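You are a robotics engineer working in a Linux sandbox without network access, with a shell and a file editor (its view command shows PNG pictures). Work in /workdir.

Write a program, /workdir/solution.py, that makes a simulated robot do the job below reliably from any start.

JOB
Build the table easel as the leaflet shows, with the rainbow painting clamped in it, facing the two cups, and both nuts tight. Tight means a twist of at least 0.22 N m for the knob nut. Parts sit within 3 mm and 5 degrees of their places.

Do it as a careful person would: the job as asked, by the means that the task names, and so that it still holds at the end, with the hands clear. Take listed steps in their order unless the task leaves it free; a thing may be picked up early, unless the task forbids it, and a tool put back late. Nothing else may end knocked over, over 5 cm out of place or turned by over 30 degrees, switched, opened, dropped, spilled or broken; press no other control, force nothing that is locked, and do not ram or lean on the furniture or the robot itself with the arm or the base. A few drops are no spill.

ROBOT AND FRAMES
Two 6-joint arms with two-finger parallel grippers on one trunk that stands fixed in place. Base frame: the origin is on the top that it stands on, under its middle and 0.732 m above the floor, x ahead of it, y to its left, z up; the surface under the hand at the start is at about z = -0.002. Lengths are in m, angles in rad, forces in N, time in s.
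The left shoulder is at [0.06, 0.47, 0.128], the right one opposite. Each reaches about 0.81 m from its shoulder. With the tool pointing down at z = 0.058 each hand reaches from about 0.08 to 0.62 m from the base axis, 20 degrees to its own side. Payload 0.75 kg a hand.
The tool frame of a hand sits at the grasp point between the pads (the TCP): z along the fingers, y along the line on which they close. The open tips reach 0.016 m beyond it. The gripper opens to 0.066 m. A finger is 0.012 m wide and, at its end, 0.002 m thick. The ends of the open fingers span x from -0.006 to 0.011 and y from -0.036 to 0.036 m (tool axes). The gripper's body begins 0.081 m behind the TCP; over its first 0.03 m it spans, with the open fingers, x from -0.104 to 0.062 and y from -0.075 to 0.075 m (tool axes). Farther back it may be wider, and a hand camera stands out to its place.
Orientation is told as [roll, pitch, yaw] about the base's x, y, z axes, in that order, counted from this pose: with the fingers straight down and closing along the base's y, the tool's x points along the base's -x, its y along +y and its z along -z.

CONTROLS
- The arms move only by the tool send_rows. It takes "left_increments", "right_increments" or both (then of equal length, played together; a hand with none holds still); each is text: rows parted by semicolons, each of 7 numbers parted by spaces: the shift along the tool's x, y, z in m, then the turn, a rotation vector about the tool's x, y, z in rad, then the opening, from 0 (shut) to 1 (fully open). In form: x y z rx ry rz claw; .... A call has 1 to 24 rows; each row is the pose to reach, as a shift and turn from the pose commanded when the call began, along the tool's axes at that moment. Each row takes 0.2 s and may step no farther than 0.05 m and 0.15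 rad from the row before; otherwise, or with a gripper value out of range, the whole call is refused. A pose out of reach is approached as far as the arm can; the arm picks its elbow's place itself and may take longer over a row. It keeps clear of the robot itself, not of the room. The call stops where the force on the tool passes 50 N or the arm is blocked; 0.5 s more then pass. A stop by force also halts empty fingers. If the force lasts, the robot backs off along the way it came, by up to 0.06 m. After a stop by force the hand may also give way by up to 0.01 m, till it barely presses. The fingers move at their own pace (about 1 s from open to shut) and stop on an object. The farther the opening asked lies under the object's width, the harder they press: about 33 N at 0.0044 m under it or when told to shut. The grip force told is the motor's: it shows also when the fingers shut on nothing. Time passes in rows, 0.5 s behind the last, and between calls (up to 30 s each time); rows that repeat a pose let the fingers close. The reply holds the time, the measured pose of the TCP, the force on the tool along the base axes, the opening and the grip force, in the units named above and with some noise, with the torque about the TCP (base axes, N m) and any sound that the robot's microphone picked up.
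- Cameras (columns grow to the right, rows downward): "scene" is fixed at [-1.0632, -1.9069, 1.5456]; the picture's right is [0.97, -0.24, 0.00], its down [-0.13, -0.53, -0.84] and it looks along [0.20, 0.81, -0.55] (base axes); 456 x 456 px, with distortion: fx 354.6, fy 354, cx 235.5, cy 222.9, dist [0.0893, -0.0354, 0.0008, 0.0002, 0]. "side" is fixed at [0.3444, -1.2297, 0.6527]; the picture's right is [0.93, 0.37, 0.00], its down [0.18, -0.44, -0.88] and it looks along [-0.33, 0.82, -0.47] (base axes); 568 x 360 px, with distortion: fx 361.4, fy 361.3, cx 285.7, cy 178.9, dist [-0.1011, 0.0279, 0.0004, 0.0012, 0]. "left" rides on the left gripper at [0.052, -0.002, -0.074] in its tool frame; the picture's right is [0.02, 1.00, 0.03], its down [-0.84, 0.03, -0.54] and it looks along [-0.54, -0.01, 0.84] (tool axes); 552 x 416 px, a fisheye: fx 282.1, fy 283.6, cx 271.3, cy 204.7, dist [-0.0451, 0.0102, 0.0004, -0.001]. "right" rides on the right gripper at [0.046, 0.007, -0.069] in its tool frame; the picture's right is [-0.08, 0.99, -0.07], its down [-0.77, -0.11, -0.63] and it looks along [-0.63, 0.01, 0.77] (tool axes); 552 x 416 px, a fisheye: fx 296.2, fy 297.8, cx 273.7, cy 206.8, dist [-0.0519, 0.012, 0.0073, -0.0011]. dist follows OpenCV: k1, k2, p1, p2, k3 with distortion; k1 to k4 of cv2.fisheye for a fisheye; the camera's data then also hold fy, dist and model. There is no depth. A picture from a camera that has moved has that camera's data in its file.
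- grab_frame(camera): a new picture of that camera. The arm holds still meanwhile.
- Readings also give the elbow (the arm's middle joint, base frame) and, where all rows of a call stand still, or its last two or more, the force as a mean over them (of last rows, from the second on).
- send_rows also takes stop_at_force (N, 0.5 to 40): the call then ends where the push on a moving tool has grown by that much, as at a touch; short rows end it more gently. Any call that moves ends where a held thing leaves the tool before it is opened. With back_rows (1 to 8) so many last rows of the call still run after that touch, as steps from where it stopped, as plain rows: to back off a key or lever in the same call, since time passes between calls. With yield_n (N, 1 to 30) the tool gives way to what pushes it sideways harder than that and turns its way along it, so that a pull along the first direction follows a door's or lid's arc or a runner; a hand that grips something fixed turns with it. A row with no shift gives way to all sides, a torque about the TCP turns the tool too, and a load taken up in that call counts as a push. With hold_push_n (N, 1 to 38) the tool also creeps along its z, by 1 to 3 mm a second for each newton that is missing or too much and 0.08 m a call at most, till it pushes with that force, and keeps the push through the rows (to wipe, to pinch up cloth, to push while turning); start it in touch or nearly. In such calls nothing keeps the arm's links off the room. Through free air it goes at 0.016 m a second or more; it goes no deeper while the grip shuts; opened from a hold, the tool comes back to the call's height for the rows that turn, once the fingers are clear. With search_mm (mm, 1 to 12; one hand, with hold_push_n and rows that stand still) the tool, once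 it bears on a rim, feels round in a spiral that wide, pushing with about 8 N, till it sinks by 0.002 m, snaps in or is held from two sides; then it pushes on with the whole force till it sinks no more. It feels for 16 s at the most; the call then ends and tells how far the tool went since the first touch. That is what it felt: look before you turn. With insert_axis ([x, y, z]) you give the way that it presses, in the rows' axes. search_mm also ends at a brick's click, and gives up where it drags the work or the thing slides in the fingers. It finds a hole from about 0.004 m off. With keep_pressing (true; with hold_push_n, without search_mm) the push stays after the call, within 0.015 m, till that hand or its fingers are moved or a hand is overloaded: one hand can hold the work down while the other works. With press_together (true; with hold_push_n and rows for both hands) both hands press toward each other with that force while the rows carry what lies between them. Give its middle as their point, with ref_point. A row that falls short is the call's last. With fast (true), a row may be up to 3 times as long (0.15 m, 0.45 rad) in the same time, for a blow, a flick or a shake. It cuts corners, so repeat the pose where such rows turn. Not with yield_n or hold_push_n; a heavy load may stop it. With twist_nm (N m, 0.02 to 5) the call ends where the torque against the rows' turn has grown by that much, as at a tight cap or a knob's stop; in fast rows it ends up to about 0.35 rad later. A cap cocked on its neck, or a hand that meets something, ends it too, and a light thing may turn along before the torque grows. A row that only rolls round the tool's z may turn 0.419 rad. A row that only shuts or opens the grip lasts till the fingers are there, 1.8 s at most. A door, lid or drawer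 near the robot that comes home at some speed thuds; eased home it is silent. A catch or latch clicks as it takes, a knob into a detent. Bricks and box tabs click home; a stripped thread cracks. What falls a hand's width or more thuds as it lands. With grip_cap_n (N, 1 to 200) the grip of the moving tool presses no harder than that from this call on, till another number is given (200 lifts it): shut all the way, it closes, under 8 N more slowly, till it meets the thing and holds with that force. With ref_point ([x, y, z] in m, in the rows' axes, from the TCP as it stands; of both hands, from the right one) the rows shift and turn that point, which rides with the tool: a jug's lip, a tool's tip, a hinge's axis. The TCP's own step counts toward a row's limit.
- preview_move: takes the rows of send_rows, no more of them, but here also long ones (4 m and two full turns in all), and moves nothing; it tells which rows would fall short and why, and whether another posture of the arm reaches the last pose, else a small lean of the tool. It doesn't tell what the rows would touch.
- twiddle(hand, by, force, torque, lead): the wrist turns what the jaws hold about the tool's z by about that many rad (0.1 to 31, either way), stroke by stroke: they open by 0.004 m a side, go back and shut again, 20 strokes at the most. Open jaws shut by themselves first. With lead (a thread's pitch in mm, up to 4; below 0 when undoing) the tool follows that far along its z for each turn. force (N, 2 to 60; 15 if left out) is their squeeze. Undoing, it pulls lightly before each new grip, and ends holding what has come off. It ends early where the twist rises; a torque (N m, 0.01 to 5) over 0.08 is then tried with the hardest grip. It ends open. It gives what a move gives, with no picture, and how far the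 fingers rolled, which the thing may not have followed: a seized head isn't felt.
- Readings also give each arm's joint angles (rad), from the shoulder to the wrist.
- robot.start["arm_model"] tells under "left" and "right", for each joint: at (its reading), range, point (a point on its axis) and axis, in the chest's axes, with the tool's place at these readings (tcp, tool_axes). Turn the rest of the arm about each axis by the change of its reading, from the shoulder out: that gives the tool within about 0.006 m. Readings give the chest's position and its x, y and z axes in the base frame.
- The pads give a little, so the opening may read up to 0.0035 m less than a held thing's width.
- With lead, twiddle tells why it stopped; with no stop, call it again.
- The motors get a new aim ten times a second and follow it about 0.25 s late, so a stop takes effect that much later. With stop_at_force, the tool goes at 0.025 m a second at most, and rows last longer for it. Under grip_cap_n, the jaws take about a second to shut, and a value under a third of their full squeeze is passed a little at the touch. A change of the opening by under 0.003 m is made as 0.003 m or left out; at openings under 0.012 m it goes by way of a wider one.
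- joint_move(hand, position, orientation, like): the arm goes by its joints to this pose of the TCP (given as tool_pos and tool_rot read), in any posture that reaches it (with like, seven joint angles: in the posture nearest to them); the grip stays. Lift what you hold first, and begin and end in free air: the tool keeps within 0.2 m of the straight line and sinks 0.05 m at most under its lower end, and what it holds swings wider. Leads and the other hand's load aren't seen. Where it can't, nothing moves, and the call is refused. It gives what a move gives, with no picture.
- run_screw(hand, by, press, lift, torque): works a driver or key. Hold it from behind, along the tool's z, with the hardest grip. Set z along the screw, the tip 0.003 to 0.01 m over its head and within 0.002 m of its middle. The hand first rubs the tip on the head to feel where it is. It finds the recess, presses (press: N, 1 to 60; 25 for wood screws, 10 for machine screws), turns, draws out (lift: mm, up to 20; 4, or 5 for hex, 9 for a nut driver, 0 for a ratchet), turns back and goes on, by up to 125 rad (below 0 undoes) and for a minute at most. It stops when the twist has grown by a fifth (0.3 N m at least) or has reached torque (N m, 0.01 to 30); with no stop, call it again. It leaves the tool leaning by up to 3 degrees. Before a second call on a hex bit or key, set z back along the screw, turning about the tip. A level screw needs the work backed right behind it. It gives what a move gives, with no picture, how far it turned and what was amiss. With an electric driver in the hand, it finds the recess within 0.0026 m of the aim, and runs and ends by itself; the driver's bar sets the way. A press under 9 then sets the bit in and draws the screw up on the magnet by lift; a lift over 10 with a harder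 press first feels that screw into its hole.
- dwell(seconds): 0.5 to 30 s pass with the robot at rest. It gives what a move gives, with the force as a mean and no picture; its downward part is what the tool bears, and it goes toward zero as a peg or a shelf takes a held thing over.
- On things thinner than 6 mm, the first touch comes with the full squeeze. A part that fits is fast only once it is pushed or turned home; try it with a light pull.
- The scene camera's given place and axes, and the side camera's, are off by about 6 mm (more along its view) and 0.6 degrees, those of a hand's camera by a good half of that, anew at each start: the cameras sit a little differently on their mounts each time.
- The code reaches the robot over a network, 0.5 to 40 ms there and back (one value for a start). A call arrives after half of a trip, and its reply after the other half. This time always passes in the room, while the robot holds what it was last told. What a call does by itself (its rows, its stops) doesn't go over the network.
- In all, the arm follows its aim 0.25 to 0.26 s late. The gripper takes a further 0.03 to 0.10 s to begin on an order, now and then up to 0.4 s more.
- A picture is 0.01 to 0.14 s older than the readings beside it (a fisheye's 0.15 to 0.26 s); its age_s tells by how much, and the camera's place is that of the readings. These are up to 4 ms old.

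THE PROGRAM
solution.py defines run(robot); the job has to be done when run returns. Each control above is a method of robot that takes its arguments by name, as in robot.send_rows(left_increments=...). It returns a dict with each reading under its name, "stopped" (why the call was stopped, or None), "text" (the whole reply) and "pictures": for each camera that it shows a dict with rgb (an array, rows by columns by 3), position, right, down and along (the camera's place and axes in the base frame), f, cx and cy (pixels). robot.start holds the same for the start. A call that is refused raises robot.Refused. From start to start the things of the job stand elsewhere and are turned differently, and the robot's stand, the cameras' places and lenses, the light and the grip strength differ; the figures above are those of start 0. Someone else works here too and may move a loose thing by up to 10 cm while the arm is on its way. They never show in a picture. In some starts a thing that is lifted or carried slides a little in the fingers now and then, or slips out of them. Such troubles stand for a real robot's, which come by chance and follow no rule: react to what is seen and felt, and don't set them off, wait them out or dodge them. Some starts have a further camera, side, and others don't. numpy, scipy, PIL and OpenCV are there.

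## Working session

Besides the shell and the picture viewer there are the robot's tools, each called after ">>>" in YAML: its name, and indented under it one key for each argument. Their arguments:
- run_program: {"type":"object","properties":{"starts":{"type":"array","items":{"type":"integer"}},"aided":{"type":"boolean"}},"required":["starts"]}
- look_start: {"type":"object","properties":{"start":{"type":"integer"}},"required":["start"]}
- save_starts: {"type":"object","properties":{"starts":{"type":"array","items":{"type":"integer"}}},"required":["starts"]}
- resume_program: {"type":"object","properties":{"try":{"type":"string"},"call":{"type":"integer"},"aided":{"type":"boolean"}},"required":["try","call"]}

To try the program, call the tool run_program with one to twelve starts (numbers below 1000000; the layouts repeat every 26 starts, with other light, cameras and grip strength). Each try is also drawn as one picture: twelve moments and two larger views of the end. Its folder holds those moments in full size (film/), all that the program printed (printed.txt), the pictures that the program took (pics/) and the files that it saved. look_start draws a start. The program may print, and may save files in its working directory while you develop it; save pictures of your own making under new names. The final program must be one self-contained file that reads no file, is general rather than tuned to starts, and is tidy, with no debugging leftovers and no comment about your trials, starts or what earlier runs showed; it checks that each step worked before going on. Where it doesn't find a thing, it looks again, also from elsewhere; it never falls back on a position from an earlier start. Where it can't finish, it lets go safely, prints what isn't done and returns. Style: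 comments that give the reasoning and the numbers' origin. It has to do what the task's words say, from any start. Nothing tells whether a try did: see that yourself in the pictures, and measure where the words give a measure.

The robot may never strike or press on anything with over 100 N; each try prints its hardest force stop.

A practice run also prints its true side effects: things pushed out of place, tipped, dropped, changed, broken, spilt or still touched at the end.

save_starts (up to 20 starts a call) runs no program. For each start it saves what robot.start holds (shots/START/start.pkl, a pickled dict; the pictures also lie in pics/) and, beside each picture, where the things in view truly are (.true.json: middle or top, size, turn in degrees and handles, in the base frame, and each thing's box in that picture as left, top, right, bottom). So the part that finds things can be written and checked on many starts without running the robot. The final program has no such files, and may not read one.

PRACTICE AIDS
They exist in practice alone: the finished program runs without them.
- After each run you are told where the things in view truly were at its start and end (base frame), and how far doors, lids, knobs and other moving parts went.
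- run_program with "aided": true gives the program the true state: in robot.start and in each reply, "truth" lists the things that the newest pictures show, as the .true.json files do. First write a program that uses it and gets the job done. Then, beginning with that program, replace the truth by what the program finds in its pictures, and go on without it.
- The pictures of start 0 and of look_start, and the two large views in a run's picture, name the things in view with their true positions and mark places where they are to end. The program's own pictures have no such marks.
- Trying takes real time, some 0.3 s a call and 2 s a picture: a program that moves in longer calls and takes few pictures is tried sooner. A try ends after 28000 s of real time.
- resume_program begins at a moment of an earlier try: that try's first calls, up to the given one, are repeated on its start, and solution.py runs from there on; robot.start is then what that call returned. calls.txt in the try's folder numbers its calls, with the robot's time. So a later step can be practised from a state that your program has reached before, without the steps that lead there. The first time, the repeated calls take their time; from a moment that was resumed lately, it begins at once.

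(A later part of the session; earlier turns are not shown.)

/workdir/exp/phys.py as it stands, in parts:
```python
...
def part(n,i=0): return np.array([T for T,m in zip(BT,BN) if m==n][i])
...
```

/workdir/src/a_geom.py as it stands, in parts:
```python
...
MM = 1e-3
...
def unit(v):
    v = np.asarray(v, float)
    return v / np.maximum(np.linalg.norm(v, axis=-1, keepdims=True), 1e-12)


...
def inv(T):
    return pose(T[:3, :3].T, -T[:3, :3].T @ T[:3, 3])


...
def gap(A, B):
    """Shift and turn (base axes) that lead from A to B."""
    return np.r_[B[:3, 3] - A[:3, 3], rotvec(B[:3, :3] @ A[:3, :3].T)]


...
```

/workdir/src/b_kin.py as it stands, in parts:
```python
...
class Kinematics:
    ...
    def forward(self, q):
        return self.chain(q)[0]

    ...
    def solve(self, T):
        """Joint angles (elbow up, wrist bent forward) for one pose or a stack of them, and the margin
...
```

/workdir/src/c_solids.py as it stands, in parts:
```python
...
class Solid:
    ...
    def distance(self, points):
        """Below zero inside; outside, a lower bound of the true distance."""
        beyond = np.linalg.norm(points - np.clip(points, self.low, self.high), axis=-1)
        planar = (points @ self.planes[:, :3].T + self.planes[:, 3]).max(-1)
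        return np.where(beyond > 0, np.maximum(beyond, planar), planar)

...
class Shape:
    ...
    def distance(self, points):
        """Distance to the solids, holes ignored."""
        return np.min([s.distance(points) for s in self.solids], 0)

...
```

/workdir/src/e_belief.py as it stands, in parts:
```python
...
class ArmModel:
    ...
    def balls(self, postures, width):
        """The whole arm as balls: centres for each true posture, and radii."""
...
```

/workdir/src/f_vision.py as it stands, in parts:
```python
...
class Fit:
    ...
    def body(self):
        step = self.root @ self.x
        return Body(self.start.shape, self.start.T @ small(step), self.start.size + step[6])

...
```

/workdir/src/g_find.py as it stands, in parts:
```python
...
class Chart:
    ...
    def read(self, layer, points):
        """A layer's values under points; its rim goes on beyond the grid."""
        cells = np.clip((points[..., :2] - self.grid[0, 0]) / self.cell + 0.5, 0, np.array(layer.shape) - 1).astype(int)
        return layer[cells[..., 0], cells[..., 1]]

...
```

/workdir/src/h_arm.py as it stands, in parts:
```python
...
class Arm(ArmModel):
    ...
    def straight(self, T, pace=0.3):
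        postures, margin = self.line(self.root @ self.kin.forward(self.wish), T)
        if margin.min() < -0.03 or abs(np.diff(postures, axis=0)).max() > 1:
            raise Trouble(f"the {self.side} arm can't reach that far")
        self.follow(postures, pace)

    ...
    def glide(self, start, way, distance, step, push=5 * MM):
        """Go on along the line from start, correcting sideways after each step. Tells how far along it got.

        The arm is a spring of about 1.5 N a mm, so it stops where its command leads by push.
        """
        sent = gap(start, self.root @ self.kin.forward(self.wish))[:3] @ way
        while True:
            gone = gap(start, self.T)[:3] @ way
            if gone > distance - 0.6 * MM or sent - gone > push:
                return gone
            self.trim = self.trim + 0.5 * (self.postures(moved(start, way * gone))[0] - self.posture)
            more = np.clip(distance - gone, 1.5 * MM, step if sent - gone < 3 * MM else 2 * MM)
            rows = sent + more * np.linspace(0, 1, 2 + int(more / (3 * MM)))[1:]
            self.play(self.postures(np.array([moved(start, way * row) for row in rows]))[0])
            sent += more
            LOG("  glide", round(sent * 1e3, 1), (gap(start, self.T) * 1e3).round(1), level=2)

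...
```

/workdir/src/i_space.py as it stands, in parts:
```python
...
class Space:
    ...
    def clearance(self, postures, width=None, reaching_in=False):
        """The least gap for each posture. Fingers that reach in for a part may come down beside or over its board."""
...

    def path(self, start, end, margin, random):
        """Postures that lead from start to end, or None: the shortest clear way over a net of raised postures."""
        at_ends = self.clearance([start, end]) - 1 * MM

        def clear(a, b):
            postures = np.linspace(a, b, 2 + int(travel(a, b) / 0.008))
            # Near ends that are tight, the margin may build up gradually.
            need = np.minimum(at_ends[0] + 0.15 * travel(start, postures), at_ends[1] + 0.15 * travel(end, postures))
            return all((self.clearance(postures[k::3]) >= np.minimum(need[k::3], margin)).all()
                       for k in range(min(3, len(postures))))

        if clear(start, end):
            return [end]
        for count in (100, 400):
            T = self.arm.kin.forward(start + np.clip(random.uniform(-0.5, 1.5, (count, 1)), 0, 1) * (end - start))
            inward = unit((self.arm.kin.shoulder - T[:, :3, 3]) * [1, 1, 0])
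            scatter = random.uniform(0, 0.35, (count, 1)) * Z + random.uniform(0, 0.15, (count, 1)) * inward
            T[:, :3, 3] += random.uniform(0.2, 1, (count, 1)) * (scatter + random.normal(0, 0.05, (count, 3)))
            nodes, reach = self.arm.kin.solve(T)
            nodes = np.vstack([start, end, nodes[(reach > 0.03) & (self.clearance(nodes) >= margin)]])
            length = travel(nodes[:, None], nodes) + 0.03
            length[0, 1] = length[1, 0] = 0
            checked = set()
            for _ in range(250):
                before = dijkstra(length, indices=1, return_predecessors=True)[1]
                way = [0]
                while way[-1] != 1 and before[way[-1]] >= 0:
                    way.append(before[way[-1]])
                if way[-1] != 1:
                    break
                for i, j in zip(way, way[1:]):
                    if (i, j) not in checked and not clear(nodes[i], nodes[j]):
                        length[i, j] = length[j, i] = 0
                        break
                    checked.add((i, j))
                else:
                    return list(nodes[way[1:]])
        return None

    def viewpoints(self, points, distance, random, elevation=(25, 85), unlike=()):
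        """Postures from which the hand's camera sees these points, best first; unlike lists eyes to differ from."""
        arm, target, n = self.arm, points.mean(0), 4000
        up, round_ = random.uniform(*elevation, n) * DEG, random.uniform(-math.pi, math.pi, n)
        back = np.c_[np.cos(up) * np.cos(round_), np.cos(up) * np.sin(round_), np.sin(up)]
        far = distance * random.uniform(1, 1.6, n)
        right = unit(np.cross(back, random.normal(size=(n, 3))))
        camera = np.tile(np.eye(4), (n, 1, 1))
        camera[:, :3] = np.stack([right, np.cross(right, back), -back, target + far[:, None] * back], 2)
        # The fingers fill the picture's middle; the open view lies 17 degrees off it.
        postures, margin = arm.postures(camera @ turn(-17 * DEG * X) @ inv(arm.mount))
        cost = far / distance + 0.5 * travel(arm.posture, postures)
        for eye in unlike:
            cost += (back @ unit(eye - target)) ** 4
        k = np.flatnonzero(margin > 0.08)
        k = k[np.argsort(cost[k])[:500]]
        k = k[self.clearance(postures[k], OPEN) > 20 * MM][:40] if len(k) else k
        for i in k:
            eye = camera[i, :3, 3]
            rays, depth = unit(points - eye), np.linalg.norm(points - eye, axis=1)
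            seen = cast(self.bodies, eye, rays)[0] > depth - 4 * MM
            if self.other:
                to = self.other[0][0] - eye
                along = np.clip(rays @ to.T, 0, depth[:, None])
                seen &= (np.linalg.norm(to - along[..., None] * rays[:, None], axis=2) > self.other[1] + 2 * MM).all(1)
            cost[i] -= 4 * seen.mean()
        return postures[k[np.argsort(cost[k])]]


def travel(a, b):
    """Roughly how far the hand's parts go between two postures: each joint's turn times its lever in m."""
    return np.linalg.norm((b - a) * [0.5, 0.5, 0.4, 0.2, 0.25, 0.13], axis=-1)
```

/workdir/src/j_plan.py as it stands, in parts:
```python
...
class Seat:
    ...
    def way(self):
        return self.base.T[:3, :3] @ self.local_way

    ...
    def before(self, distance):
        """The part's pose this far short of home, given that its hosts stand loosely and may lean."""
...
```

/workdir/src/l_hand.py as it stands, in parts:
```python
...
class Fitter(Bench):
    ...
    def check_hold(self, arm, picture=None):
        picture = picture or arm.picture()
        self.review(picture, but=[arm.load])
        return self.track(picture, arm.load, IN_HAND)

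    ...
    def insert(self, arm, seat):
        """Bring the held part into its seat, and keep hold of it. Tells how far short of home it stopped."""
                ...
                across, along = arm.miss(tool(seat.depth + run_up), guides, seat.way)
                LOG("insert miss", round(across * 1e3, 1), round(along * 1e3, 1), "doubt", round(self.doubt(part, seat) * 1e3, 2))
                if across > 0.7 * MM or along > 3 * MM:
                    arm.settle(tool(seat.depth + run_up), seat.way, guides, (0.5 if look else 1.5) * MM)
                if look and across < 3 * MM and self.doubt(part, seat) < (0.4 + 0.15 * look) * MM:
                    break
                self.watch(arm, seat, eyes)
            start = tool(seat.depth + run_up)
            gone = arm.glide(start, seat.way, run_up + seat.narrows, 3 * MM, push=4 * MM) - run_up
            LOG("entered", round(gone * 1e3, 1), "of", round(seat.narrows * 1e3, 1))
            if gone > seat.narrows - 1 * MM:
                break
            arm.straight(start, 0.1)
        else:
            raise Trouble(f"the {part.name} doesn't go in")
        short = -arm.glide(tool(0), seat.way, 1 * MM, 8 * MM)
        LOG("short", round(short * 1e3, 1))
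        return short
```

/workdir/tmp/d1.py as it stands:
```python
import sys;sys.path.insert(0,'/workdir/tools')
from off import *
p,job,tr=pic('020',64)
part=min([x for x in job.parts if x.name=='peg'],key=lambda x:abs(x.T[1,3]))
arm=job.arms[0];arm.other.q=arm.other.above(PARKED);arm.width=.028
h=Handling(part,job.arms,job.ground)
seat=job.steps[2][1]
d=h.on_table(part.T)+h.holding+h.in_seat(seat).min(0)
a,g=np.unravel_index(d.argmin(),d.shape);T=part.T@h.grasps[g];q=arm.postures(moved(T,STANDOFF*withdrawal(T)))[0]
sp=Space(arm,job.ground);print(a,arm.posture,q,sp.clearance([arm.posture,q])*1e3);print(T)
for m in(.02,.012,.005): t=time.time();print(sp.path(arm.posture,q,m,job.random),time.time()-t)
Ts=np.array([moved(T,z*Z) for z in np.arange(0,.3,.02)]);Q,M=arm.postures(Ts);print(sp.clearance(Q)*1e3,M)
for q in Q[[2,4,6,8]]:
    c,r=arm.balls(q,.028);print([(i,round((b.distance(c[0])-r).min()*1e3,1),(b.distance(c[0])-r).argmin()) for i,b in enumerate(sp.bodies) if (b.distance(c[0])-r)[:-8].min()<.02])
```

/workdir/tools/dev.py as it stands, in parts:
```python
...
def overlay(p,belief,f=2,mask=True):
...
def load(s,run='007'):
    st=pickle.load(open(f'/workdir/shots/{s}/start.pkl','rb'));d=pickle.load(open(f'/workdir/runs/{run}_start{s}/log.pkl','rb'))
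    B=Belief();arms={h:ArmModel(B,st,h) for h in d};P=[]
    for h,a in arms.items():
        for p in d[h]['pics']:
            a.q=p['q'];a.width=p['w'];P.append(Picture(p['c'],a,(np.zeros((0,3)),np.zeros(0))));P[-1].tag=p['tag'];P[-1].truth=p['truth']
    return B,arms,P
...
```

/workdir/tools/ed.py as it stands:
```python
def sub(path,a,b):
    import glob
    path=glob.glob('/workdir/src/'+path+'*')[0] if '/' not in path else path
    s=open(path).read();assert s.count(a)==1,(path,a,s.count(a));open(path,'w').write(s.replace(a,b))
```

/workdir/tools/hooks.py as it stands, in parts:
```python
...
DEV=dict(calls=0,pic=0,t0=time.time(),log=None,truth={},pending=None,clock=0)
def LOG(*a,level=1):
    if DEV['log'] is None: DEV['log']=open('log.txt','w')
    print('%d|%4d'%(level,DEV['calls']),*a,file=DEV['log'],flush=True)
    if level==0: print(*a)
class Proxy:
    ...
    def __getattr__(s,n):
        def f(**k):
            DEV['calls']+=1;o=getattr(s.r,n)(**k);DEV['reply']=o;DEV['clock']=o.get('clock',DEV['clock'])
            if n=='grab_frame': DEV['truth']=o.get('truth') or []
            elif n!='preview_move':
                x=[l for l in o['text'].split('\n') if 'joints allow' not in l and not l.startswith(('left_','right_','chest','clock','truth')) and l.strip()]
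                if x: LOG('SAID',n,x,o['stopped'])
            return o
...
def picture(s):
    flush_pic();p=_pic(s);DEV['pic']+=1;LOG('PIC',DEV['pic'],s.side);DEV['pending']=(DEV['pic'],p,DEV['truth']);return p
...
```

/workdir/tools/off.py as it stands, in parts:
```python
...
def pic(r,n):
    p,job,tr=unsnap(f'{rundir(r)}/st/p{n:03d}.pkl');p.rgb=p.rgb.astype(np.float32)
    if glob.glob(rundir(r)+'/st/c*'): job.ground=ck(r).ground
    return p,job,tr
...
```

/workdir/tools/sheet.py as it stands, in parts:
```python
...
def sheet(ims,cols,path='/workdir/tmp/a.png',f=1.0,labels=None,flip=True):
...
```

```bash
cd /workdir && export OMP_NUM_THREADS=1 OPENBLAS_NUM_THREADS=1; cat > tmp/e.py <<'EOF'
s=open('src/i_space.py').read()
a=s.index('    def path(self');b=s.index('    def viewpoints(')
s=s[:a]+'''    def path(self, start, end, margin, random):
        """Postures that lead from start to end, or None: two trees of clear moves are grown till they meet."""
        at_ends = self.clearance([start, end]) - 1 * MM

        def toward(a, b):
            """The farthest posture to which the straight way from a to b is clear."""
            postures = np.linspace(a, b, 2 + int(travel(a, b) / 0.008))
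            # Near ends that are tight, the margin may build up gradually.
            need = np.minimum(at_ends[0] + 0.1 * travel(start, postures), at_ends[1] + 0.1 * travel(end, postures))
            for k in range(0, len(postures), 30):
                blocked = self.clearance(postures[k:k + 30]) < np.minimum(need[k:k + 30], margin)
                if blocked.any():
                    return postures[int(0.8 * (k + blocked.argmax()))]
            return b

        if toward(start, end) is end:
            return [end]
        # The trees grow toward postures above the straight way, and toward any near its ends.
        n, kin = 400, self.arm.kin
        raised = kin.forward(start + np.clip(random.uniform(-0.5, 1.5, (n, 1)), 0, 1) * (end - start))
        inward = unit((kin.shoulder - raised[:, :3, 3]) * [1, 1, 0])
        raised[:, :3, 3] += random.uniform(0, 0.3, (n, 1)) * Z + random.uniform(0, 0.2, (n, 1)) * inward
        near = kin.forward(random.choice([start, end], n) + random.normal(size=(n, 6)) * random.uniform(0.03, 0.5, (n, 1)))
        goals, reach = kin.solve(np.stack([raised, near], 1).reshape(-1, 4, 4))
        trees = [[[start]], [[end]]]      # each branch is the whole way from its root
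        for i, goal in enumerate(goals[reach > 0.03]):
            ways = [None, None]
            for side in (i % 2, 1 - i % 2):
                branch = trees[side][travel(np.array([way[-1] for way in trees[side]]), goal).argmin()]
                goal = toward(branch[-1], goal)
                ways[side] = branch + [goal]
                if travel(branch[-1], goal) < 0.015:
                    break
                trees[side].append(ways[side])
            if all(ways) and ways[0][-1] is ways[1][-1]:
                corners, direct = ways[0] + ways[1][-2::-1], [0]
                while direct[-1] < len(corners) - 1:
                    ahead = range(len(corners) - 1, direct[-1] + 1, -1)
                    direct.append(next((k for k in ahead if toward(corners[direct[-1]], corners[k]) is corners[k]), direct[-1] + 1))
                return [corners[k] for k in direct[1:]]
        return None

'''+s[b:]
open('src/i_space.py','w').write(s)
EOF
python3 tmp/e.py; python3 tmp/d1.py | head -12 | cut -c1-400
```

```text
0 [ 0.35 -0.34  1.71  0.    1.78  0.  ] [-1.54  0.83  0.93  0.24  1.67 -1.66] [40.   11.27]
[[-0.97 -0.14  0.22  0.12]
 [-0.08  0.96  0.29 -0.02]
 [-0.25  0.26 -0.93  0.02]
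 [ 0.    0.    0.    1.  ]]
None 2.3876514434814453
[array([-1.41,  0.4 ,  0.92,  0.25,  2.09, -1.45]), array([-1.53,  0.69,  0.77,  0.26,  1.94, -1.56]), array([-1.52,  0.78,  0.92,  0.24,  1.73, -1.64]), array([-1.54,  0.83,  0.93,  0.24,  1.67, -1.66])] 0.48136162757873535
[array([-1.37,  0.03,  1.25,  0.24,  2.12, -1.42]), array([-1.54,  0.83,  0.93,  0.24,  1.67, -1.66])] 0.31754040718078613
[ 1.81 10.98 12.87 13.18 13.06 13.01 13.05 13.21 13.6  13.33 12.13 11.13 10.85 11.87 13.16] [ 0.33  0.32  0.3   0.28  0.25  0.22  0.19  0.14  0.07 -0.09 -0.15 -0.21 -0.27 -0.35 -0.42]
[(4, np.float64(15.9), np.int64(57))]
[(4, np.float64(16.1), np.int64(64))]
[(4, np.float64(16.0), np.int64(64))]
```

```bash
cd /workdir && tools/res 019_start9 306
```

```text
2169 lines
```

>>> resume_program:
  try: "019_start9"
  call: 306
  aided: true

```text
start 9: the program ran to its end; ended at 1203 s after 440 calls; force stops 0; side effects: ea canvas is still touched; picture: runs/021_start9/film.png
truly, at the start (base frame, m): easel base middle [0.289, 0.021, 0.012], turned 108.0 degrees; upright middle [0.324, 0.325, 0.019], turned -36.0 degrees; upright middle [0.359, 0.308, 0.019], turned 49.0 degrees; ledge peg middle [0.197, -0.338, 0.009], turned -135.0 degrees; ledge peg middle [0.153, -0.273, 0.009], turned -31.0 degrees; foot rail middle [0.245, 0.292, 0.001], turned -88.0 degrees; ledge middle [0.305, -0.208, 0.01], turned -84.0 degrees; rainbow painting middle [0.446, 0.331, 0.053], turned 97.0 degrees; clamp bar middle [0.455, -0.233, 0.007], turned -99.0 degrees; head rail middle [0.485, -0.417, -0.001], turned -42.0 degrees; steel cup middle [0.339, -0.351, 0.009], turned -36.0 degrees; steel cup middle [0.322, -0.551, 0.009], turned -60.0 degrees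; knob nut middle [0.059, 0.313, 0.0], turned -24.0 degrees; knob nut middle [0.08, 0.213, 0.0], turned 28.0 degrees; leaflet middle [0.615, -0.01, 0.132], turned -85.0 degrees; top block middle [0.333, -0.614, 0.003], turned -74.0 degrees
truly, at the end (base frame, m): easel base middle [0.253, 0.008, 0.012], turned 94.0 degrees; upright middle [0.229, 0.069, 0.128], turned -86.0 degrees; upright middle [0.238, -0.057, 0.128], turned -86.0 degrees; ledge peg middle [0.238, -0.07, 0.07], turned 3.0 degrees; ledge peg middle [0.227, 0.083, 0.07], turned 1.0 degrees; foot rail middle [0.232, 0.006, 0.038], turned 94.0 degrees; ledge middle [0.246, 0.007, 0.093], turned 94.0 degrees; rainbow painting middle [0.255, 0.009, 0.167], turned 95.0 degrees; clamp bar middle [0.455, -0.233, 0.007], turned -99.0 degrees; head rail middle [0.485, -0.417, -0.001], turned -42.0 degrees; steel cup middle [0.339, -0.351, 0.009], turned -36.0 degrees; steel cup middle [0.322, -0.551, 0.009], turned -60.0 degrees; clamp rest middle [0.464, -0.213, -0.001], turned -85.0 degrees; leaflet middle [0.615, -0.01, 0.132], turned -85.0 degrees; peg board middle [0.15, -0.274, -0.002], turned 125.0 degrees; upright board middle [0.345, 0.323, 0.001], turned -82.0 degrees
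SEATED peg 0.834885548725196 [ 0.42  0.35  1.13 -2.76  0.03  1.82]
SEATED peg 0.825632273437714 [ 0.02 -0.29  1.09  0.77 -0.19  2.23]
SEATED ledge 0.944712935375014 [-0.01  0.24  0.61 -3.34 17.9  -2.46]
Traceback (most recent call last):
  File "solution.py", line 2166, in run
    mark(seats[0].kind.name);job.fit([s for s in seats if not s.part])
                             ~~~~~~~^^^^^^^^^^^^^^^^^^^^^^^^^^^^^^^^^^
  File "solution.py", line 2090, in fit
    self.insert(arm, seat)
    ~~~~~~~~~~~^^^^^^^^^^^
  File "solution.py", line 1995, in insert
    raise Trouble(f"the {part.name} doesn't go in")
<run_path>.Trouble: the painting doesn't go in
```

```bash
cd /workdir && export OMP_NUM_THREADS=1 OPENBLAS_NUM_THREADS=1; tools/lg 021 357 | cut -c1-130 | awk '/PIC/{printf "[%s%s] ",$3,substr($4,1,1);next}{print}'
```

```text
[65l]  364 settle 2 1.0 1.3
[66l]  369 gone 18.3 width 0.0146
[67l] [68l]  374 insert miss 1.5 22.3 doubt 0.95
 376 settle 2 0.4 0.2
[69r]  379 insert miss 0.6 0.5 doubt 0.61
[70r]  382 insert miss 0.9 0.4 doubt 1.38
 388 settle 6 0.1 0.5
[71r]  391 insert miss 1.1 0.6 doubt 0.95
 392 settle 1 0.4 0.0
[72r]  394 insert miss 0.9 0.1 doubt 0.66
 396 settle 2 0.2 0.9
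 400 entered 5.7 of 6.1
 404 short -0.7
[73l]  412 SEATED peg 0.834885548725196 [ 0.42  0.35  1.13 -2.76  0.03  1.82]
 412 MARK peg real 149 cpu 16 clock 657.7
[74r]  445 fetch peg direct 0.5344963671137739 by table 4.331476504879498 here 0.26084599101221934 finish 0.2367372985783427
 445 take right peg [  5.33  -1.43 -13.  ] [-0.93  0.25  0.26] [ 0.25 -0.07  0.97]
[75r]  450 settle 2 0.7 0.4
[76r]  455 gone 17.6 width 0.0146
[77r] [78r]  461 insert miss 3.0 24.3 doubt 1.22
 463 settle 2 0.4 0.7
[79l]  465 insert miss 1.0 0.9 doubt 0.7
 466 settle 1 0.5 0.0
[80l]  469 insert miss 0.4 0.3 doubt 0.43
 473 entered 5.8 of 6.1
 475 short -0.4
[81r]  482 SEATED peg 0.825632273437714 [ 0.02 -0.29  1.09  0.77 -0.19  2.23]
 482 MARK ledge real 215 cpu 21 clock 739.2
[82r]  484 fetch ledge direct inf by table 6.340723182329573 here 0.1862582040518991 finish 0.2536512319887064
 484 take right ledge [ 0.   1.5 24. ] [ 0.  0. -1.] [-1.  0. -0.]
[83r]  488 settle 1 0.6 0.8
[84r]  494 gone 18.7 width 0.0249
[85r] [86r]  500 settle 1 0.1 1.2
[87r]  509 fetch ledge direct 2.5183168544612453 by table 6.356865549216658 here 0.18531506014485727 finish 0.25345319532197574
 509 take right ledge [-56.    1.5  25.7] [ 0.87  0.   -0.5 ] [-0.5   0.   -0.87]
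[88r]  516 settle 3 0.3 0.1
[89r]  522 gone 19.5 width 0.0251
[90r] [91r]  528 insert miss 2.8 21.8 doubt 3.22
 531 settle 3 1.0 1.0
[92l]  533 insert miss 2.1 1.0 doubt 1.97
 537 settle 4 0.6 0.7
[93l]  540 insert miss 0.9 0.6 doubt 0.89
 546 settle 6 0.3 1.8
[94l]  549 insert miss 0.7 0.5 doubt 0.67
 560 entered 20.5 of 39.5
[95r]  562 insert miss 1.6 3.4 doubt 0.81
 564 settle 2 0.7 1.2
[96l]  569 insert miss 0.8 0.7 doubt 0.58
 578 settle 9 0.5 1.8
[97l]  580 insert miss 0.4 1.6 doubt 0.52
 596 entered 40.3 of 39.5
 614 short -1.8
[98l]  621 SEATED ledge 0.944712935375014 [-0.01  0.24  0.61 -3.34 17.9  -2.46]
 621 MARK painting real 445 cpu 35 clock 971.4
[99l]  623 fetch painting direct 0.4678350571443944 by table 4.055465417361013 here 0.11830302737203491 finish 0.26990747355648903
 623 take left painting [ 0.  0. 40.] [-0.26  0.   -0.97] [-0.97  0.    0.26]
[100l]  631 settle 3 1.1 0.4
[101l]  637 gone 19.8 width 0.0154
[102l] [103l]  641 insert miss 2.8 24.7 doubt 2.01
 642 settle 1 0.3 0.6
[104r]  645 insert miss 1.7 2.6 doubt 0.61
 647 settle 2 0.3 1.1
[105r]  650 insert miss 1.7 0.7 doubt 1.11
 657 settle 7 0.2 0.4
[106r]  660 insert miss 1.3 2.3 doubt 0.51
 662 settle 2 0.4 0.4
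 667 entered 5.6 of 14.2
[107l]  669 insert miss 3.2 1.9 doubt 0.66
 670 settle 1 0.6 1.4
[108r]  673 insert miss 0.9 2.2 doubt 0.61
 677 settle 4 0.3 0.6
[109r]  680 insert miss 1.1 1.1 doubt 0.93
 684 settle 4 0.5 0.5
[110r]  686 insert miss 1.6 0.2 doubt 0.45
 688 settle 2 0.5 0.7
 691 entered -1.3 of 14.2
[111l]  693 insert miss 3.1 1.3 doubt 0.61
 694 settle 1 1.2 0.5
[112r]  697 insert miss 1.0 1.3 doubt 1.01
 700 settle 3 0.2 0.5
[113r]  703 insert miss 2.2 2.2 doubt 0.86
 707 settle 4 0.2 1.3
[114r]  709 insert miss 2.0 1.7 doubt 0.49
 710 settle 1 0.2 0.6
 716 entered 8.7 of 14.2
[115l]  718 insert miss 3.6 2.7 doubt 0.63
 719 settle 1 1.1 0.9
[116r]  721 insert miss 0.9 1.3 doubt 0.46
 722 settle 1 0.4 0.8
 728 entered 6.7 of 14.2
[117l]  730 insert miss 2.8 1.5 doubt 0.63
 731 settle 1 1.0 1.5
[118r]  734 insert miss 1.7 2.0 doubt 0.49
 738 settle 4 0.6 1.4
 745 entered 10.5 of 14.2
 746 Traceback (most recent call last):
```

```bash
cd /workdir && export OMP_NUM_THREADS=1 OPENBLAS_NUM_THREADS=1; python3 tools/off.py 021 98,104,105,106,110,114 "f=2,crop=(90,130,470,416)"; tools/lg 021 641 668 2 | cut -c1-130
```

```text
 641 PIC 103 left
 641   fit base 0.1 212 0.96 0.9
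 641   fit ledge 0.1 39 0.8 4.6
 641   fit upright 0.1 14 0.18 0.2
 641   fit upright 3 14 0.9 0.8
 641   fit painting 0.7 85 0.85 0.1
 641 insert miss 2.8 24.7 doubt 2.01
 642 settle 1 0.3 0.6
 645 PIC 104 right
 645   fit base 0.1 235 0.84 1.3
 645   fit ledge 0.1 271 0.75 1.5
 645   fit ledge 3 269 0.69 0.3
 645   fit upright 0.1 63 0.61 1.0
 645   fit upright 3 64 0.57 0.6
 645   fit foot rail 0.1 203 0.38 0.9
 645   fit foot rail 3 198 0.35 0.5
 645   fit peg 0.1 34 0.63 1.8
 645   fit peg 3 33 0.68 1.2
 645   fit painting 0.7 233 0.7 5.1
 645   fit painting 5 232 0.77 3.9
 645   fit painting 8 231 0.75 3.8
 645 insert miss 1.7 2.6 doubt 0.61
 647 settle 2 0.3 1.1
 650 PIC 105 right
 650   fit base 0.1 178 0.85 1.3
 650   fit ledge 0.1 252 0.74 1.7
 650   fit ledge 3 249 0.78 2.0
 650   fit upright 0.1 28 0.68 0.3
 650   fit upright 3 28 0.64 0.2
 650   fit upright 0.1 91 0.62 1.8
 650   fit upright 3 91 0.6 1.1
 650   fit foot rail 0.1 195 0.51 1.0
 650   fit foot rail 3 142 0.4 2.3
 650   fit nut 0.1 31 0.57 0.3
 650   fit nut 3 31 0.51 0.2
 650   fit painting 0.7 186 0.88 2.2
 650 insert miss 1.7 0.7 doubt 1.11
 657 settle 7 0.2 0.4
 660 PIC 106 right
 660   fit base 0.1 254 0.96 1.1
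 660   fit ledge 0.1 244 0.84 3.2
 660   fit upright 0.1 45 0.36 0.6
 660   fit upright 3 45 0.33 0.1
 660   fit peg 0.1 13 0.69 0.4
 660   fit peg 3 11 0.0 1.1
 660   fit painting 0.7 161 0.87 2.2
 660 insert miss 1.3 2.3 doubt 0.51
 662 settle 2 0.4 0.4
 663   glide 3.0 [-0.7  0.  -1.8 -2.3  2.1 -2.5]
 664   glide 6.0 [-0.1  0.1 -5.6 -4.9  0.6 -0.8]
 665   glide 9.0 [ 0.1 -0.2 -7.  -6.6 -0.7 -2.1]
 666   glide 12.0 [ 0.8  0.6 -9.8 -4.8  0.1  0.6]
 667   glide 15.0 [  1.3   1.3 -10.6  -1.2  -2.6   0.5]
 667 entered 5.6 of 14.2
```

View /workdir/tmp/a.png

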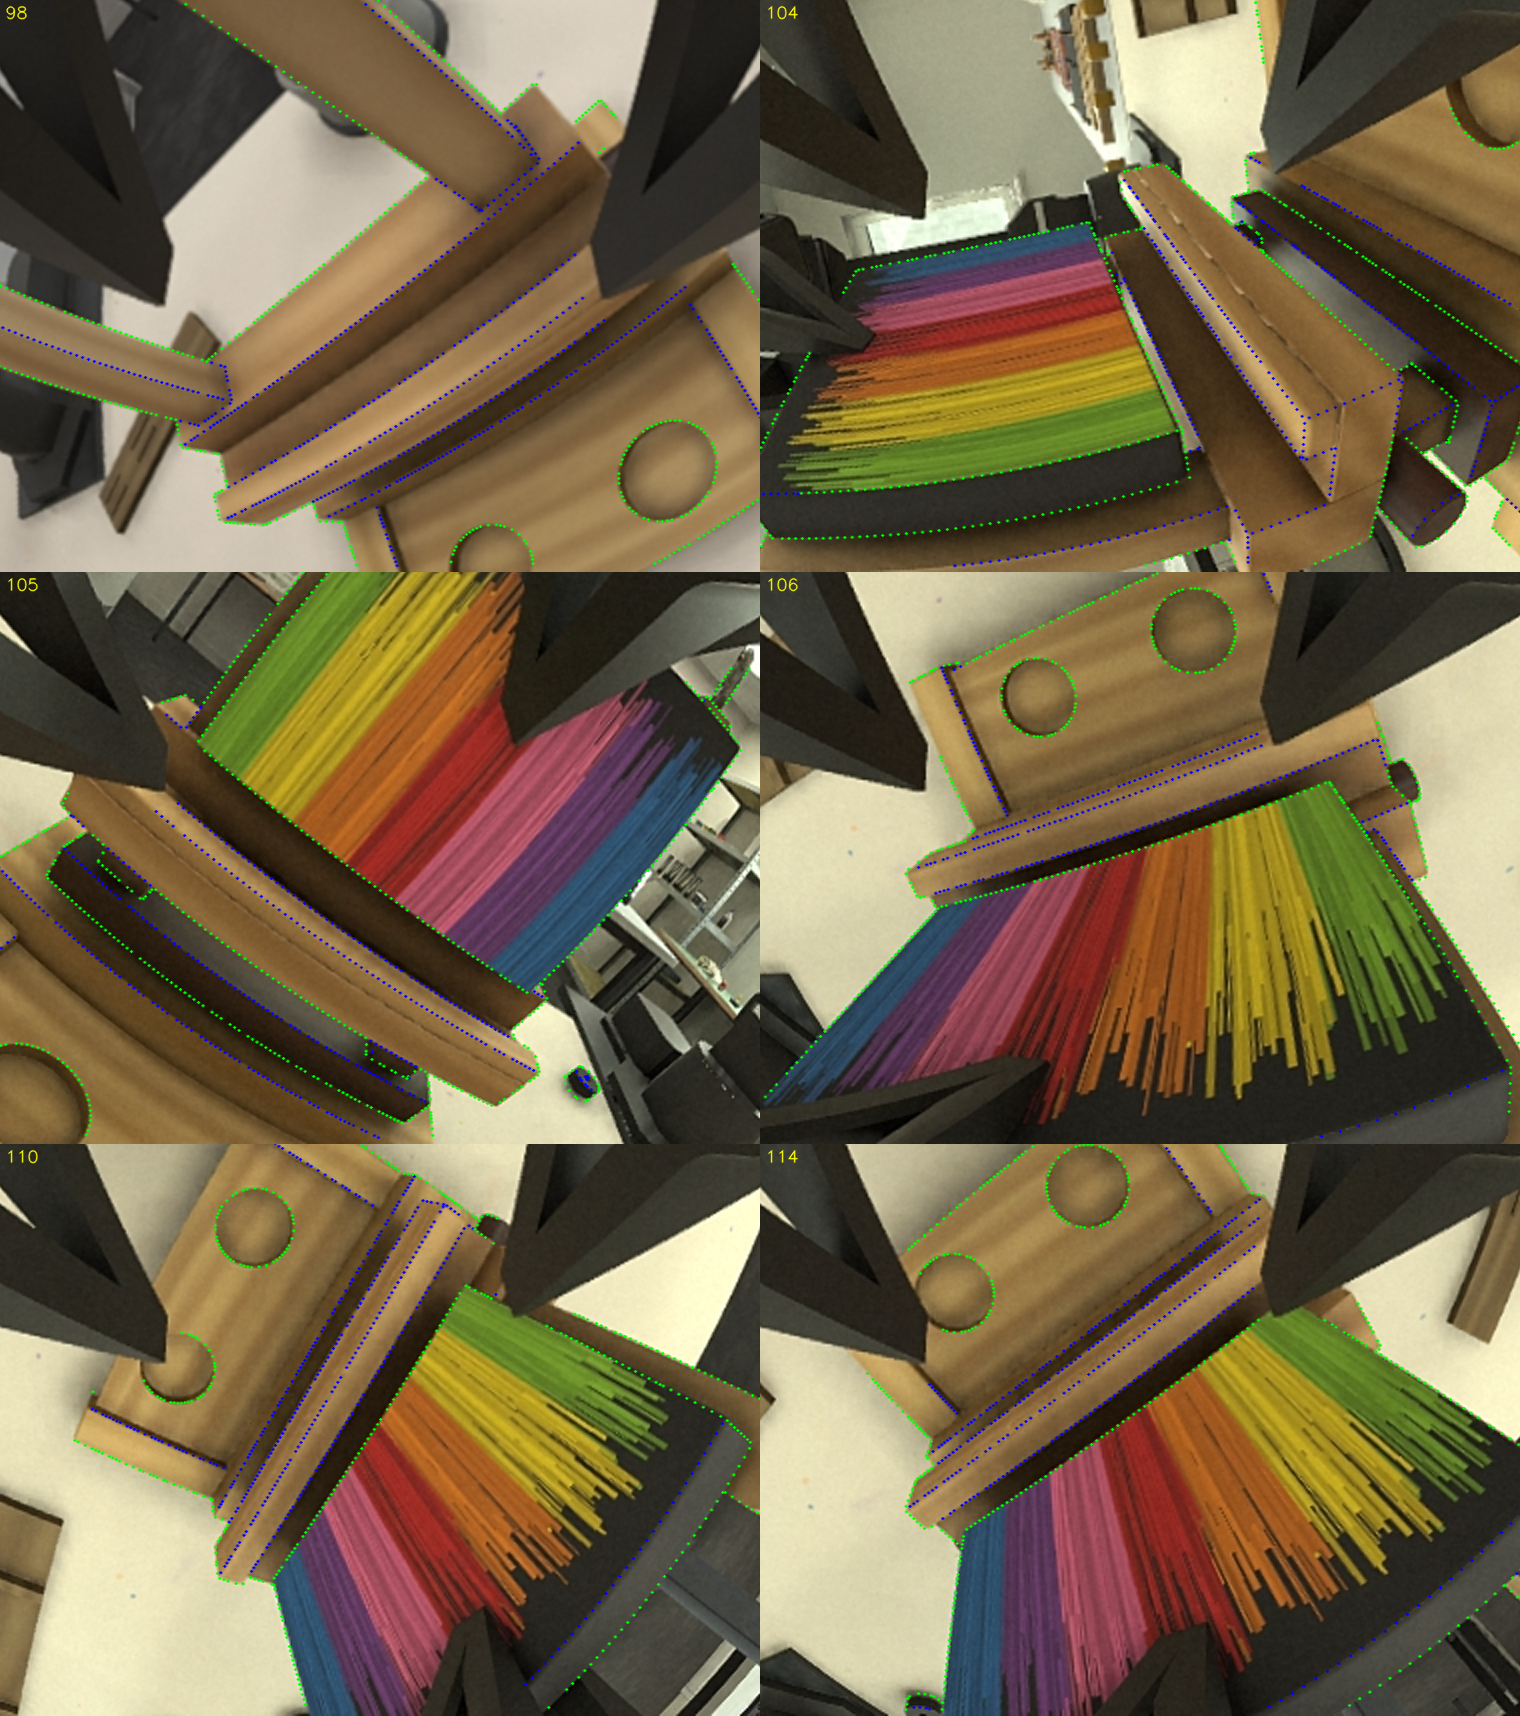

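```bash
cd /workdir && export OMP_NUM_THREADS=1 OPENBLAS_NUM_THREADS=1; python3 - <<'EOF'
import sys;sys.path.insert(0,'/workdir/tools')
from off import *
p,job,tr=pic('021',104);f=6
a=cv2.resize((255*(p.rgb/255)**.7).astype(np.uint8),None,fx=f,fy=f,interpolation=cv2.INTER_CUBIC);b=overlay(p,job.belief,f,False)
c=lambda im:im[::-1,::-1][290*f:416*f,290*f:430*f]
sheet([c(a),c(b)],2,flip=False)
arm=job.arms[0];seat=job.steps[4][0]
for back in(.018,.012,.006,0):
    q=arm.postures(seat.before(back)@inv(arm.load.value))[0];cc,r=arm.balls(q,.016)
    print([(t.name,round((t.body.distance(cc[0])-r).min()*1e3,1),(t.body.distance(cc[0])-r).argmin()) for t in job.parts if t.name=='upright'])
EOF
tools/lg 021 688 746 2 | grep -E "glide|entered"| cut -c1-130;tools/lg 021 549 614 2 | grep -E "glide|entered"| cut -c1-130
```

```text
[('upright', np.float64(11.9), np.int64(12)), ('upright', np.float64(40.7), np.int64(57))]
[('upright', np.float64(11.6), np.int64(10)), ('upright', np.float64(37.2), np.int64(57))]
[('upright', np.float64(11.1), np.int64(12)), ('upright', np.float64(33.7), np.int64(57))]
[('upright', np.float64(8.0), np.int64(12)), ('upright', np.float64(30.2), np.int64(57))]
 689   glide 3.0 [ 0.7  1.  -2.8 -5.8  3.9 -1.9]
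 690   glide 6.0 [  1.1   0.3  -2.7 -12.1   0.9  -1.2]
 691   glide 8.0 [ 1.1  1.5 -3.7 -5.4  0.7 -1.5]
 691 entered -1.3 of 14.2
 711   glide 3.0 [ 0.4 -0.4 -1.8 -4.9 -0.6  1. ]
 712   glide 6.0 [ 0.3 -0.3 -5.1 -3.9 -0.4  0.9]
 713   glide 9.0 [ 0.2  0.  -7.8 -4.8 -1.4 -0.1]
 714   glide 12.0 [-0.5  0.5 -9.2 -1.9  1.6 -2.1]
 715   glide 15.0 [ -0.3   0.2 -12.1  -3.7   0.8  -1. ]
 716   glide 18.0 [ -0.1   0.8 -13.7  -1.   -0.7  -2.8]
 716 entered 8.7 of 14.2
 723   glide 3.0 [ 0.1  0.  -1.1 -4.  -0.5  0.1]
 724   glide 6.0 [-0.1  0.5 -4.5 -1.3  0.3 -1.2]
 725   glide 9.0 [-0.2  0.7 -7.6 -0.3  0.7 -0.4]
 726   glide 12.0 [ 0.7  0.4 -9.2 -3.8  0.7  0.5]
 727   glide 15.0 [  0.9   1.7 -11.9   2.5  -0.7   0.6]
 728   glide 17.0 [  1.3   1.  -11.7  -1.1  -2.4   1. ]
 728 entered 6.7 of 14.2
 739   glide 3.0 [ 0.2  0.7 -3.   2.9  0.  -0.5]
 740   glide 6.0 [ 0.5 -0.  -6.4 -0.6 -1.7  0.9]
 741   glide 9.0 [ 0.3  0.5 -9.8 -0.5 -2.2 -0. ]
 742   glide 12.0 [ -0.4  -0.2 -12.6  -4.3   0.5  -2.8]
 743   glide 15.0 [ -0.7  -0.3 -13.7  -5.1   2.3  -2.3]
 744   glide 18.0 [  0.2   0.1 -14.8  -7.8   1.    0.4]
 745   glide 20.0 [  0.9   0.4 -15.5  -6.2  -1.6   4.3]
 745 entered 10.5 of 14.2
 550   glide 1.4 [ 0.7  0.2 -1.4 -0.3  0.1 -1.6]
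 551   glide 4.4 [ 1.   0.5 -3.3  1.  -1.  -1.8]
 552   glide 7.4 [ 1.6 -0.1 -7.6 -1.7  0.7 -3.4]
 553   glide 10.4 [  0.1  -0.  -10.6   3.    0.7   4.3]
 554   glide 13.4 [ -0.2  -0.3 -13.    4.6   0.4   4.6]
 555   glide 16.4 [  1.   -0.6 -16.1  -1.2  -1.4  -0.6]
 556   glide 19.4 [  1.3  -0.8 -19.7  -2.9   1.6  -4.4]
 557   glide 22.4 [  0.8  -0.4 -21.2  -0.2   1.   -5.3]
 558   glide 25.4 [  0.5  -0.3 -22.9   3.5   1.5  -6.9]
 559   glide 28.4 [  0.9  -0.2 -24.9   6.4  -5.3  -3.5]
 560   glide 30.4 [  1.   -0.1 -25.5   8.4  -8.8  -2.9]
 560 entered 20.5 of 39.5
 581   glide 3.1 [ 0.1 -0.4 -4.1 -4.1  1.2 -2.6]
 582   glide 6.1 [-0.6  0.2 -5.3  1.3 -1.3 -0.8]
 583   glide 9.1 [-1.  -0.  -7.3  2.  -4.2  1.9]
 584   glide 12.1 [ -0.7   0.9 -12.3  -4.5   0.9   4.9]
 585   glide 15.1 [ -1.5   0.2 -16.7  -6.1   3.7   5.6]
 586   glide 18.1 [ -1.5   0.5 -19.1  -3.    3.3   6. ]
 587   glide 21.1 [ -0.8   0.5 -22.1   1.6   5.    2.8]
 588   glide 24.1 [ -0.3   0.1 -25.3   4.1  -3.4   2. ]
 589   glide 27.1 [  0.2   0.7 -27.8   1.7   0.5   0.9]
 590   glide 30.1 [  0.1   0.3 -31.2   1.1  -0.3   2.7]
 591   glide 33.1 [ -0.3  -0.2 -33.9   2.    1.5   1.6]
 592   glide 36.1 [ -0.   -0.3 -36.2   2.7  -0.7   0.2]
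 593   glide 39.1 [  0.2  -0.  -39.4   2.9  -1.8   0.8]
 594   glide 42.1 [  0.1  -0.8 -42.4   0.2   0.9  -2.5]
 595   glide 44.2 [  0.7  -0.3 -43.5   1.1  -0.4  -3. ]
 596   glide 45.7 [  0.7  -0.7 -45.3   0.5  -0.   -5. ]
 596 entered 40.3 of 39.5
 597   glide -130.6 [  0.7   0.1 130.8  -3.7  -1.   -2.3]
 598   glide -122.6 [  0.1  -0.6 122.4  -5.6  -0.5  -1.6]
 599   glide -114.6 [ -0.6   0.4 114.8   2.7  -1.4   4.7]
 600   glide -106.6 [  0.5   1.1 106.1   0.2   0.5   1.5]
 601   glide -98.6 [ 0.7  0.9 99.4  2.5 -0.  -1.1]
 602   glide -90.6 [ 0.   0.2 90.3  1.2  0.6  0.2]
 603   glide -82.6 [-0.8 -1.2 83.6  0.9 -0.8 -0.5]
 604   glide -74.6 [-0.3 -0.3 74.9  0.6  0.   0.4]
 605   glide -66.6 [ 0.8  0.5 67.  -0.8 -2.3  0.2]
 606   glide -58.6 [ 0.4 -0.4 59.3 -0.8 -0.9 -1.9]
 607   glide -50.6 [ 0.8  0.  51.3 -0.9  0.1 -2.8]
 608   glide -42.6 [ 0.  -0.9 42.7 -1.6  1.6 -3.4]
 609   glide -34.6 [ 0.1 -0.1 33.1 -6.4  3.3 -0.3]
 610   glide -26.6 [ 0.3  0.5 27.4  4.  -2.1 -0.3]
 611   glide -18.6 [ 0.6  0.7 18.6  0.3  0.5 -0.5]
 612   glide -10.6 [ 0.9  0.8 12.5  2.4 -1.1  0.8]
 613   glide -2.6 [ 0.2 -0.4  5.   2.3 -0.1 -1.7]
 614   glide 3.4 [-0.  -0.5 -1.8 -1.2 -1.2 -0.7]
```

View /workdir/tmp/a.png

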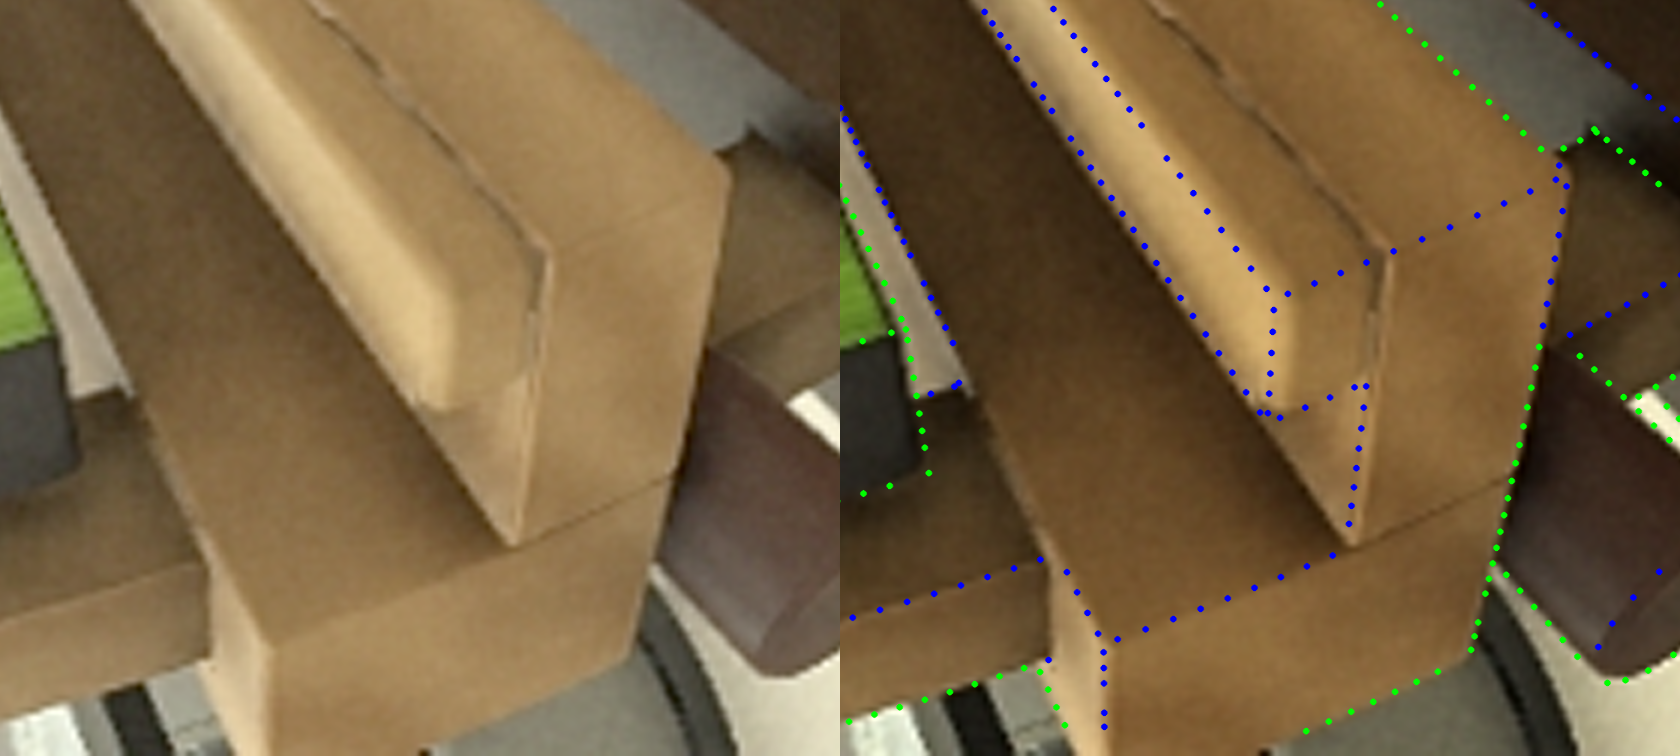

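```bash
cd /workdir && cat > tmp/e.py <<'EOF'
import sys;sys.path.insert(0,'/workdir/tools')
from ed import sub
sub('l_','''run_up + seat.narrows, 3 * MM, push=4 * MM) - run_up''','''run_up + seat.narrows, 3 * MM, push=6 * MM) - run_up''')
sub('l_','''            arm.straight(start, 0.1)
''','''            self.check_hold(arm, arm.other.picture())
            LOG("blocked at", gap(seat.before(seat.depth), part.T) * 1e3, DEV['reply'].keys())
            arm.straight(start, 0.1)
''')
sub('tools/hooks.py',"o=getattr(s.r,n)(**k);DEV['reply']=o;","o=getattr(s.r,n)(**k);DEV['reply']=o if 'left_width' in o else DEV.get('reply');")
sub('l_',"DEV['reply'].keys()","DEV['reply'][arm.side + '_contact_force']")
sub('h_',"(gap(start, self.T) * 1e3).round(1), level=2)","(gap(start, self.T) * 1e3).round(1), DEV['reply'][self.side + '_contact_force'], level=2)")
EOF
python3 tmp/e.py; tools/res 021 621
```

```text
2171 lines
```

>>> resume_program:
  try: "021_start9"
  call: 621
  aided: true

```text
start 9: the program ran to its end; ended at 1695 s after 442 calls; force stops 0; side effects: ea cup1 is still touched; picture: runs/022_start9/film.png
truly, at the start (base frame, m): easel base middle [0.289, 0.021, 0.012], turned 108.0 degrees; upright middle [0.324, 0.325, 0.019], turned -36.0 degrees; upright middle [0.359, 0.308, 0.019], turned 49.0 degrees; ledge peg middle [0.197, -0.338, 0.009], turned -135.0 degrees; ledge peg middle [0.153, -0.273, 0.009], turned -31.0 degrees; foot rail middle [0.245, 0.292, 0.001], turned -88.0 degrees; ledge middle [0.305, -0.208, 0.01], turned -84.0 degrees; rainbow painting middle [0.446, 0.331, 0.053], turned 97.0 degrees; clamp bar middle [0.455, -0.233, 0.007], turned -99.0 degrees; head rail middle [0.485, -0.417, -0.001], turned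 -42.0 degrees; steel cup middle [0.339, -0.351, 0.009], turned -36.0 degrees; steel cup middle [0.322, -0.551, 0.009], turned -60.0 degrees; knob nut middle [0.059, 0.313, 0.0], turned -24.0 degrees; knob nut middle [0.08, 0.213, 0.0], turned 28.0 degrees; leaflet middle [0.615, -0.01, 0.132], turned -85.0 degrees; top block middle [0.333, -0.614, 0.003], turned -74.0 degrees
truly, at the end (base frame, m): easel base middle [0.253, 0.008, 0.012], turned 94.0 degrees; upright middle [0.229, 0.069, 0.128], turned -86.0 degrees; upright middle [0.238, -0.057, 0.128], turned -86.0 degrees; ledge peg middle [0.239, -0.071, 0.07], turned 2.0 degrees; ledge peg middle [0.227, 0.083, 0.07], turned 1.0 degrees; foot rail middle [0.232, 0.006, 0.038], turned 94.0 degrees; ledge middle [0.246, 0.007, 0.093], turned 94.0 degrees; rainbow painting middle [0.254, 0.007, 0.143], turned 94.0 degrees; clamp bar middle [0.248, 0.008, 0.197], turned 94.0 degrees; head rail middle [0.234, 0.006, 0.235], turned -85.0 degrees; steel cup middle [0.308, 0.053, 0.015], turned -90.0 degrees; steel cup middle [0.322, -0.549, 0.053], turned -60.0 degrees; knob nut middle [0.23, 0.069, 0.255], turned 133.0 degrees; top block middle [0.333, -0.614, 0.003], turned -74.0 degrees; spacer block middle [0.317, -0.711, 0.008], turned -86.0 degrees; drive roller middle [0.42, -0.706, 0.015], turned -176.0 degrees
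SEATED painting 0.6712691011812671 [ 1.56 -1.15 -0.38  5.22 34.24 -0.24]
SEATED clamp bar 0.8334735551652804 [ 1.87  0.18  1.35 -0.61 20.94  1.19]
SEATED head rail 0.9124943998955398 [ 1.58 -0.48  1.25 -3.17 -2.94  3.65]
SEATED nut 0.23549534756656862 [ 2.57 -0.02  0.45 -0.    0.    0.  ]
SEATED nut 0.6869558339240632 [  1.75  -1.14   7.02 -27.24  18.53  -2.21]
SEATED cup 0.6477620193573025 [ 0.03  0.7   0.24 -3.89  5.34  0.04]
Traceback (most recent call last):
  File "solution.py", line 2168, in run
    mark(seats[0].kind.name);job.fit([s for s in seats if not s.part])
                             ~~~~~~~^^^^^^^^^^^^^^^^^^^^^^^^^^^^^^^^^^
  File "solution.py", line 2092, in fit
    self.insert(arm, seat)
    ~~~~~~~~~~~^^^^^^^^^^^
  File "solution.py", line 1969, in insert
    raise Trouble(f"as it is held now, the {part.name} can't be put in")
<run_path>.Trouble: as it is held now, the cup can't be put in
```

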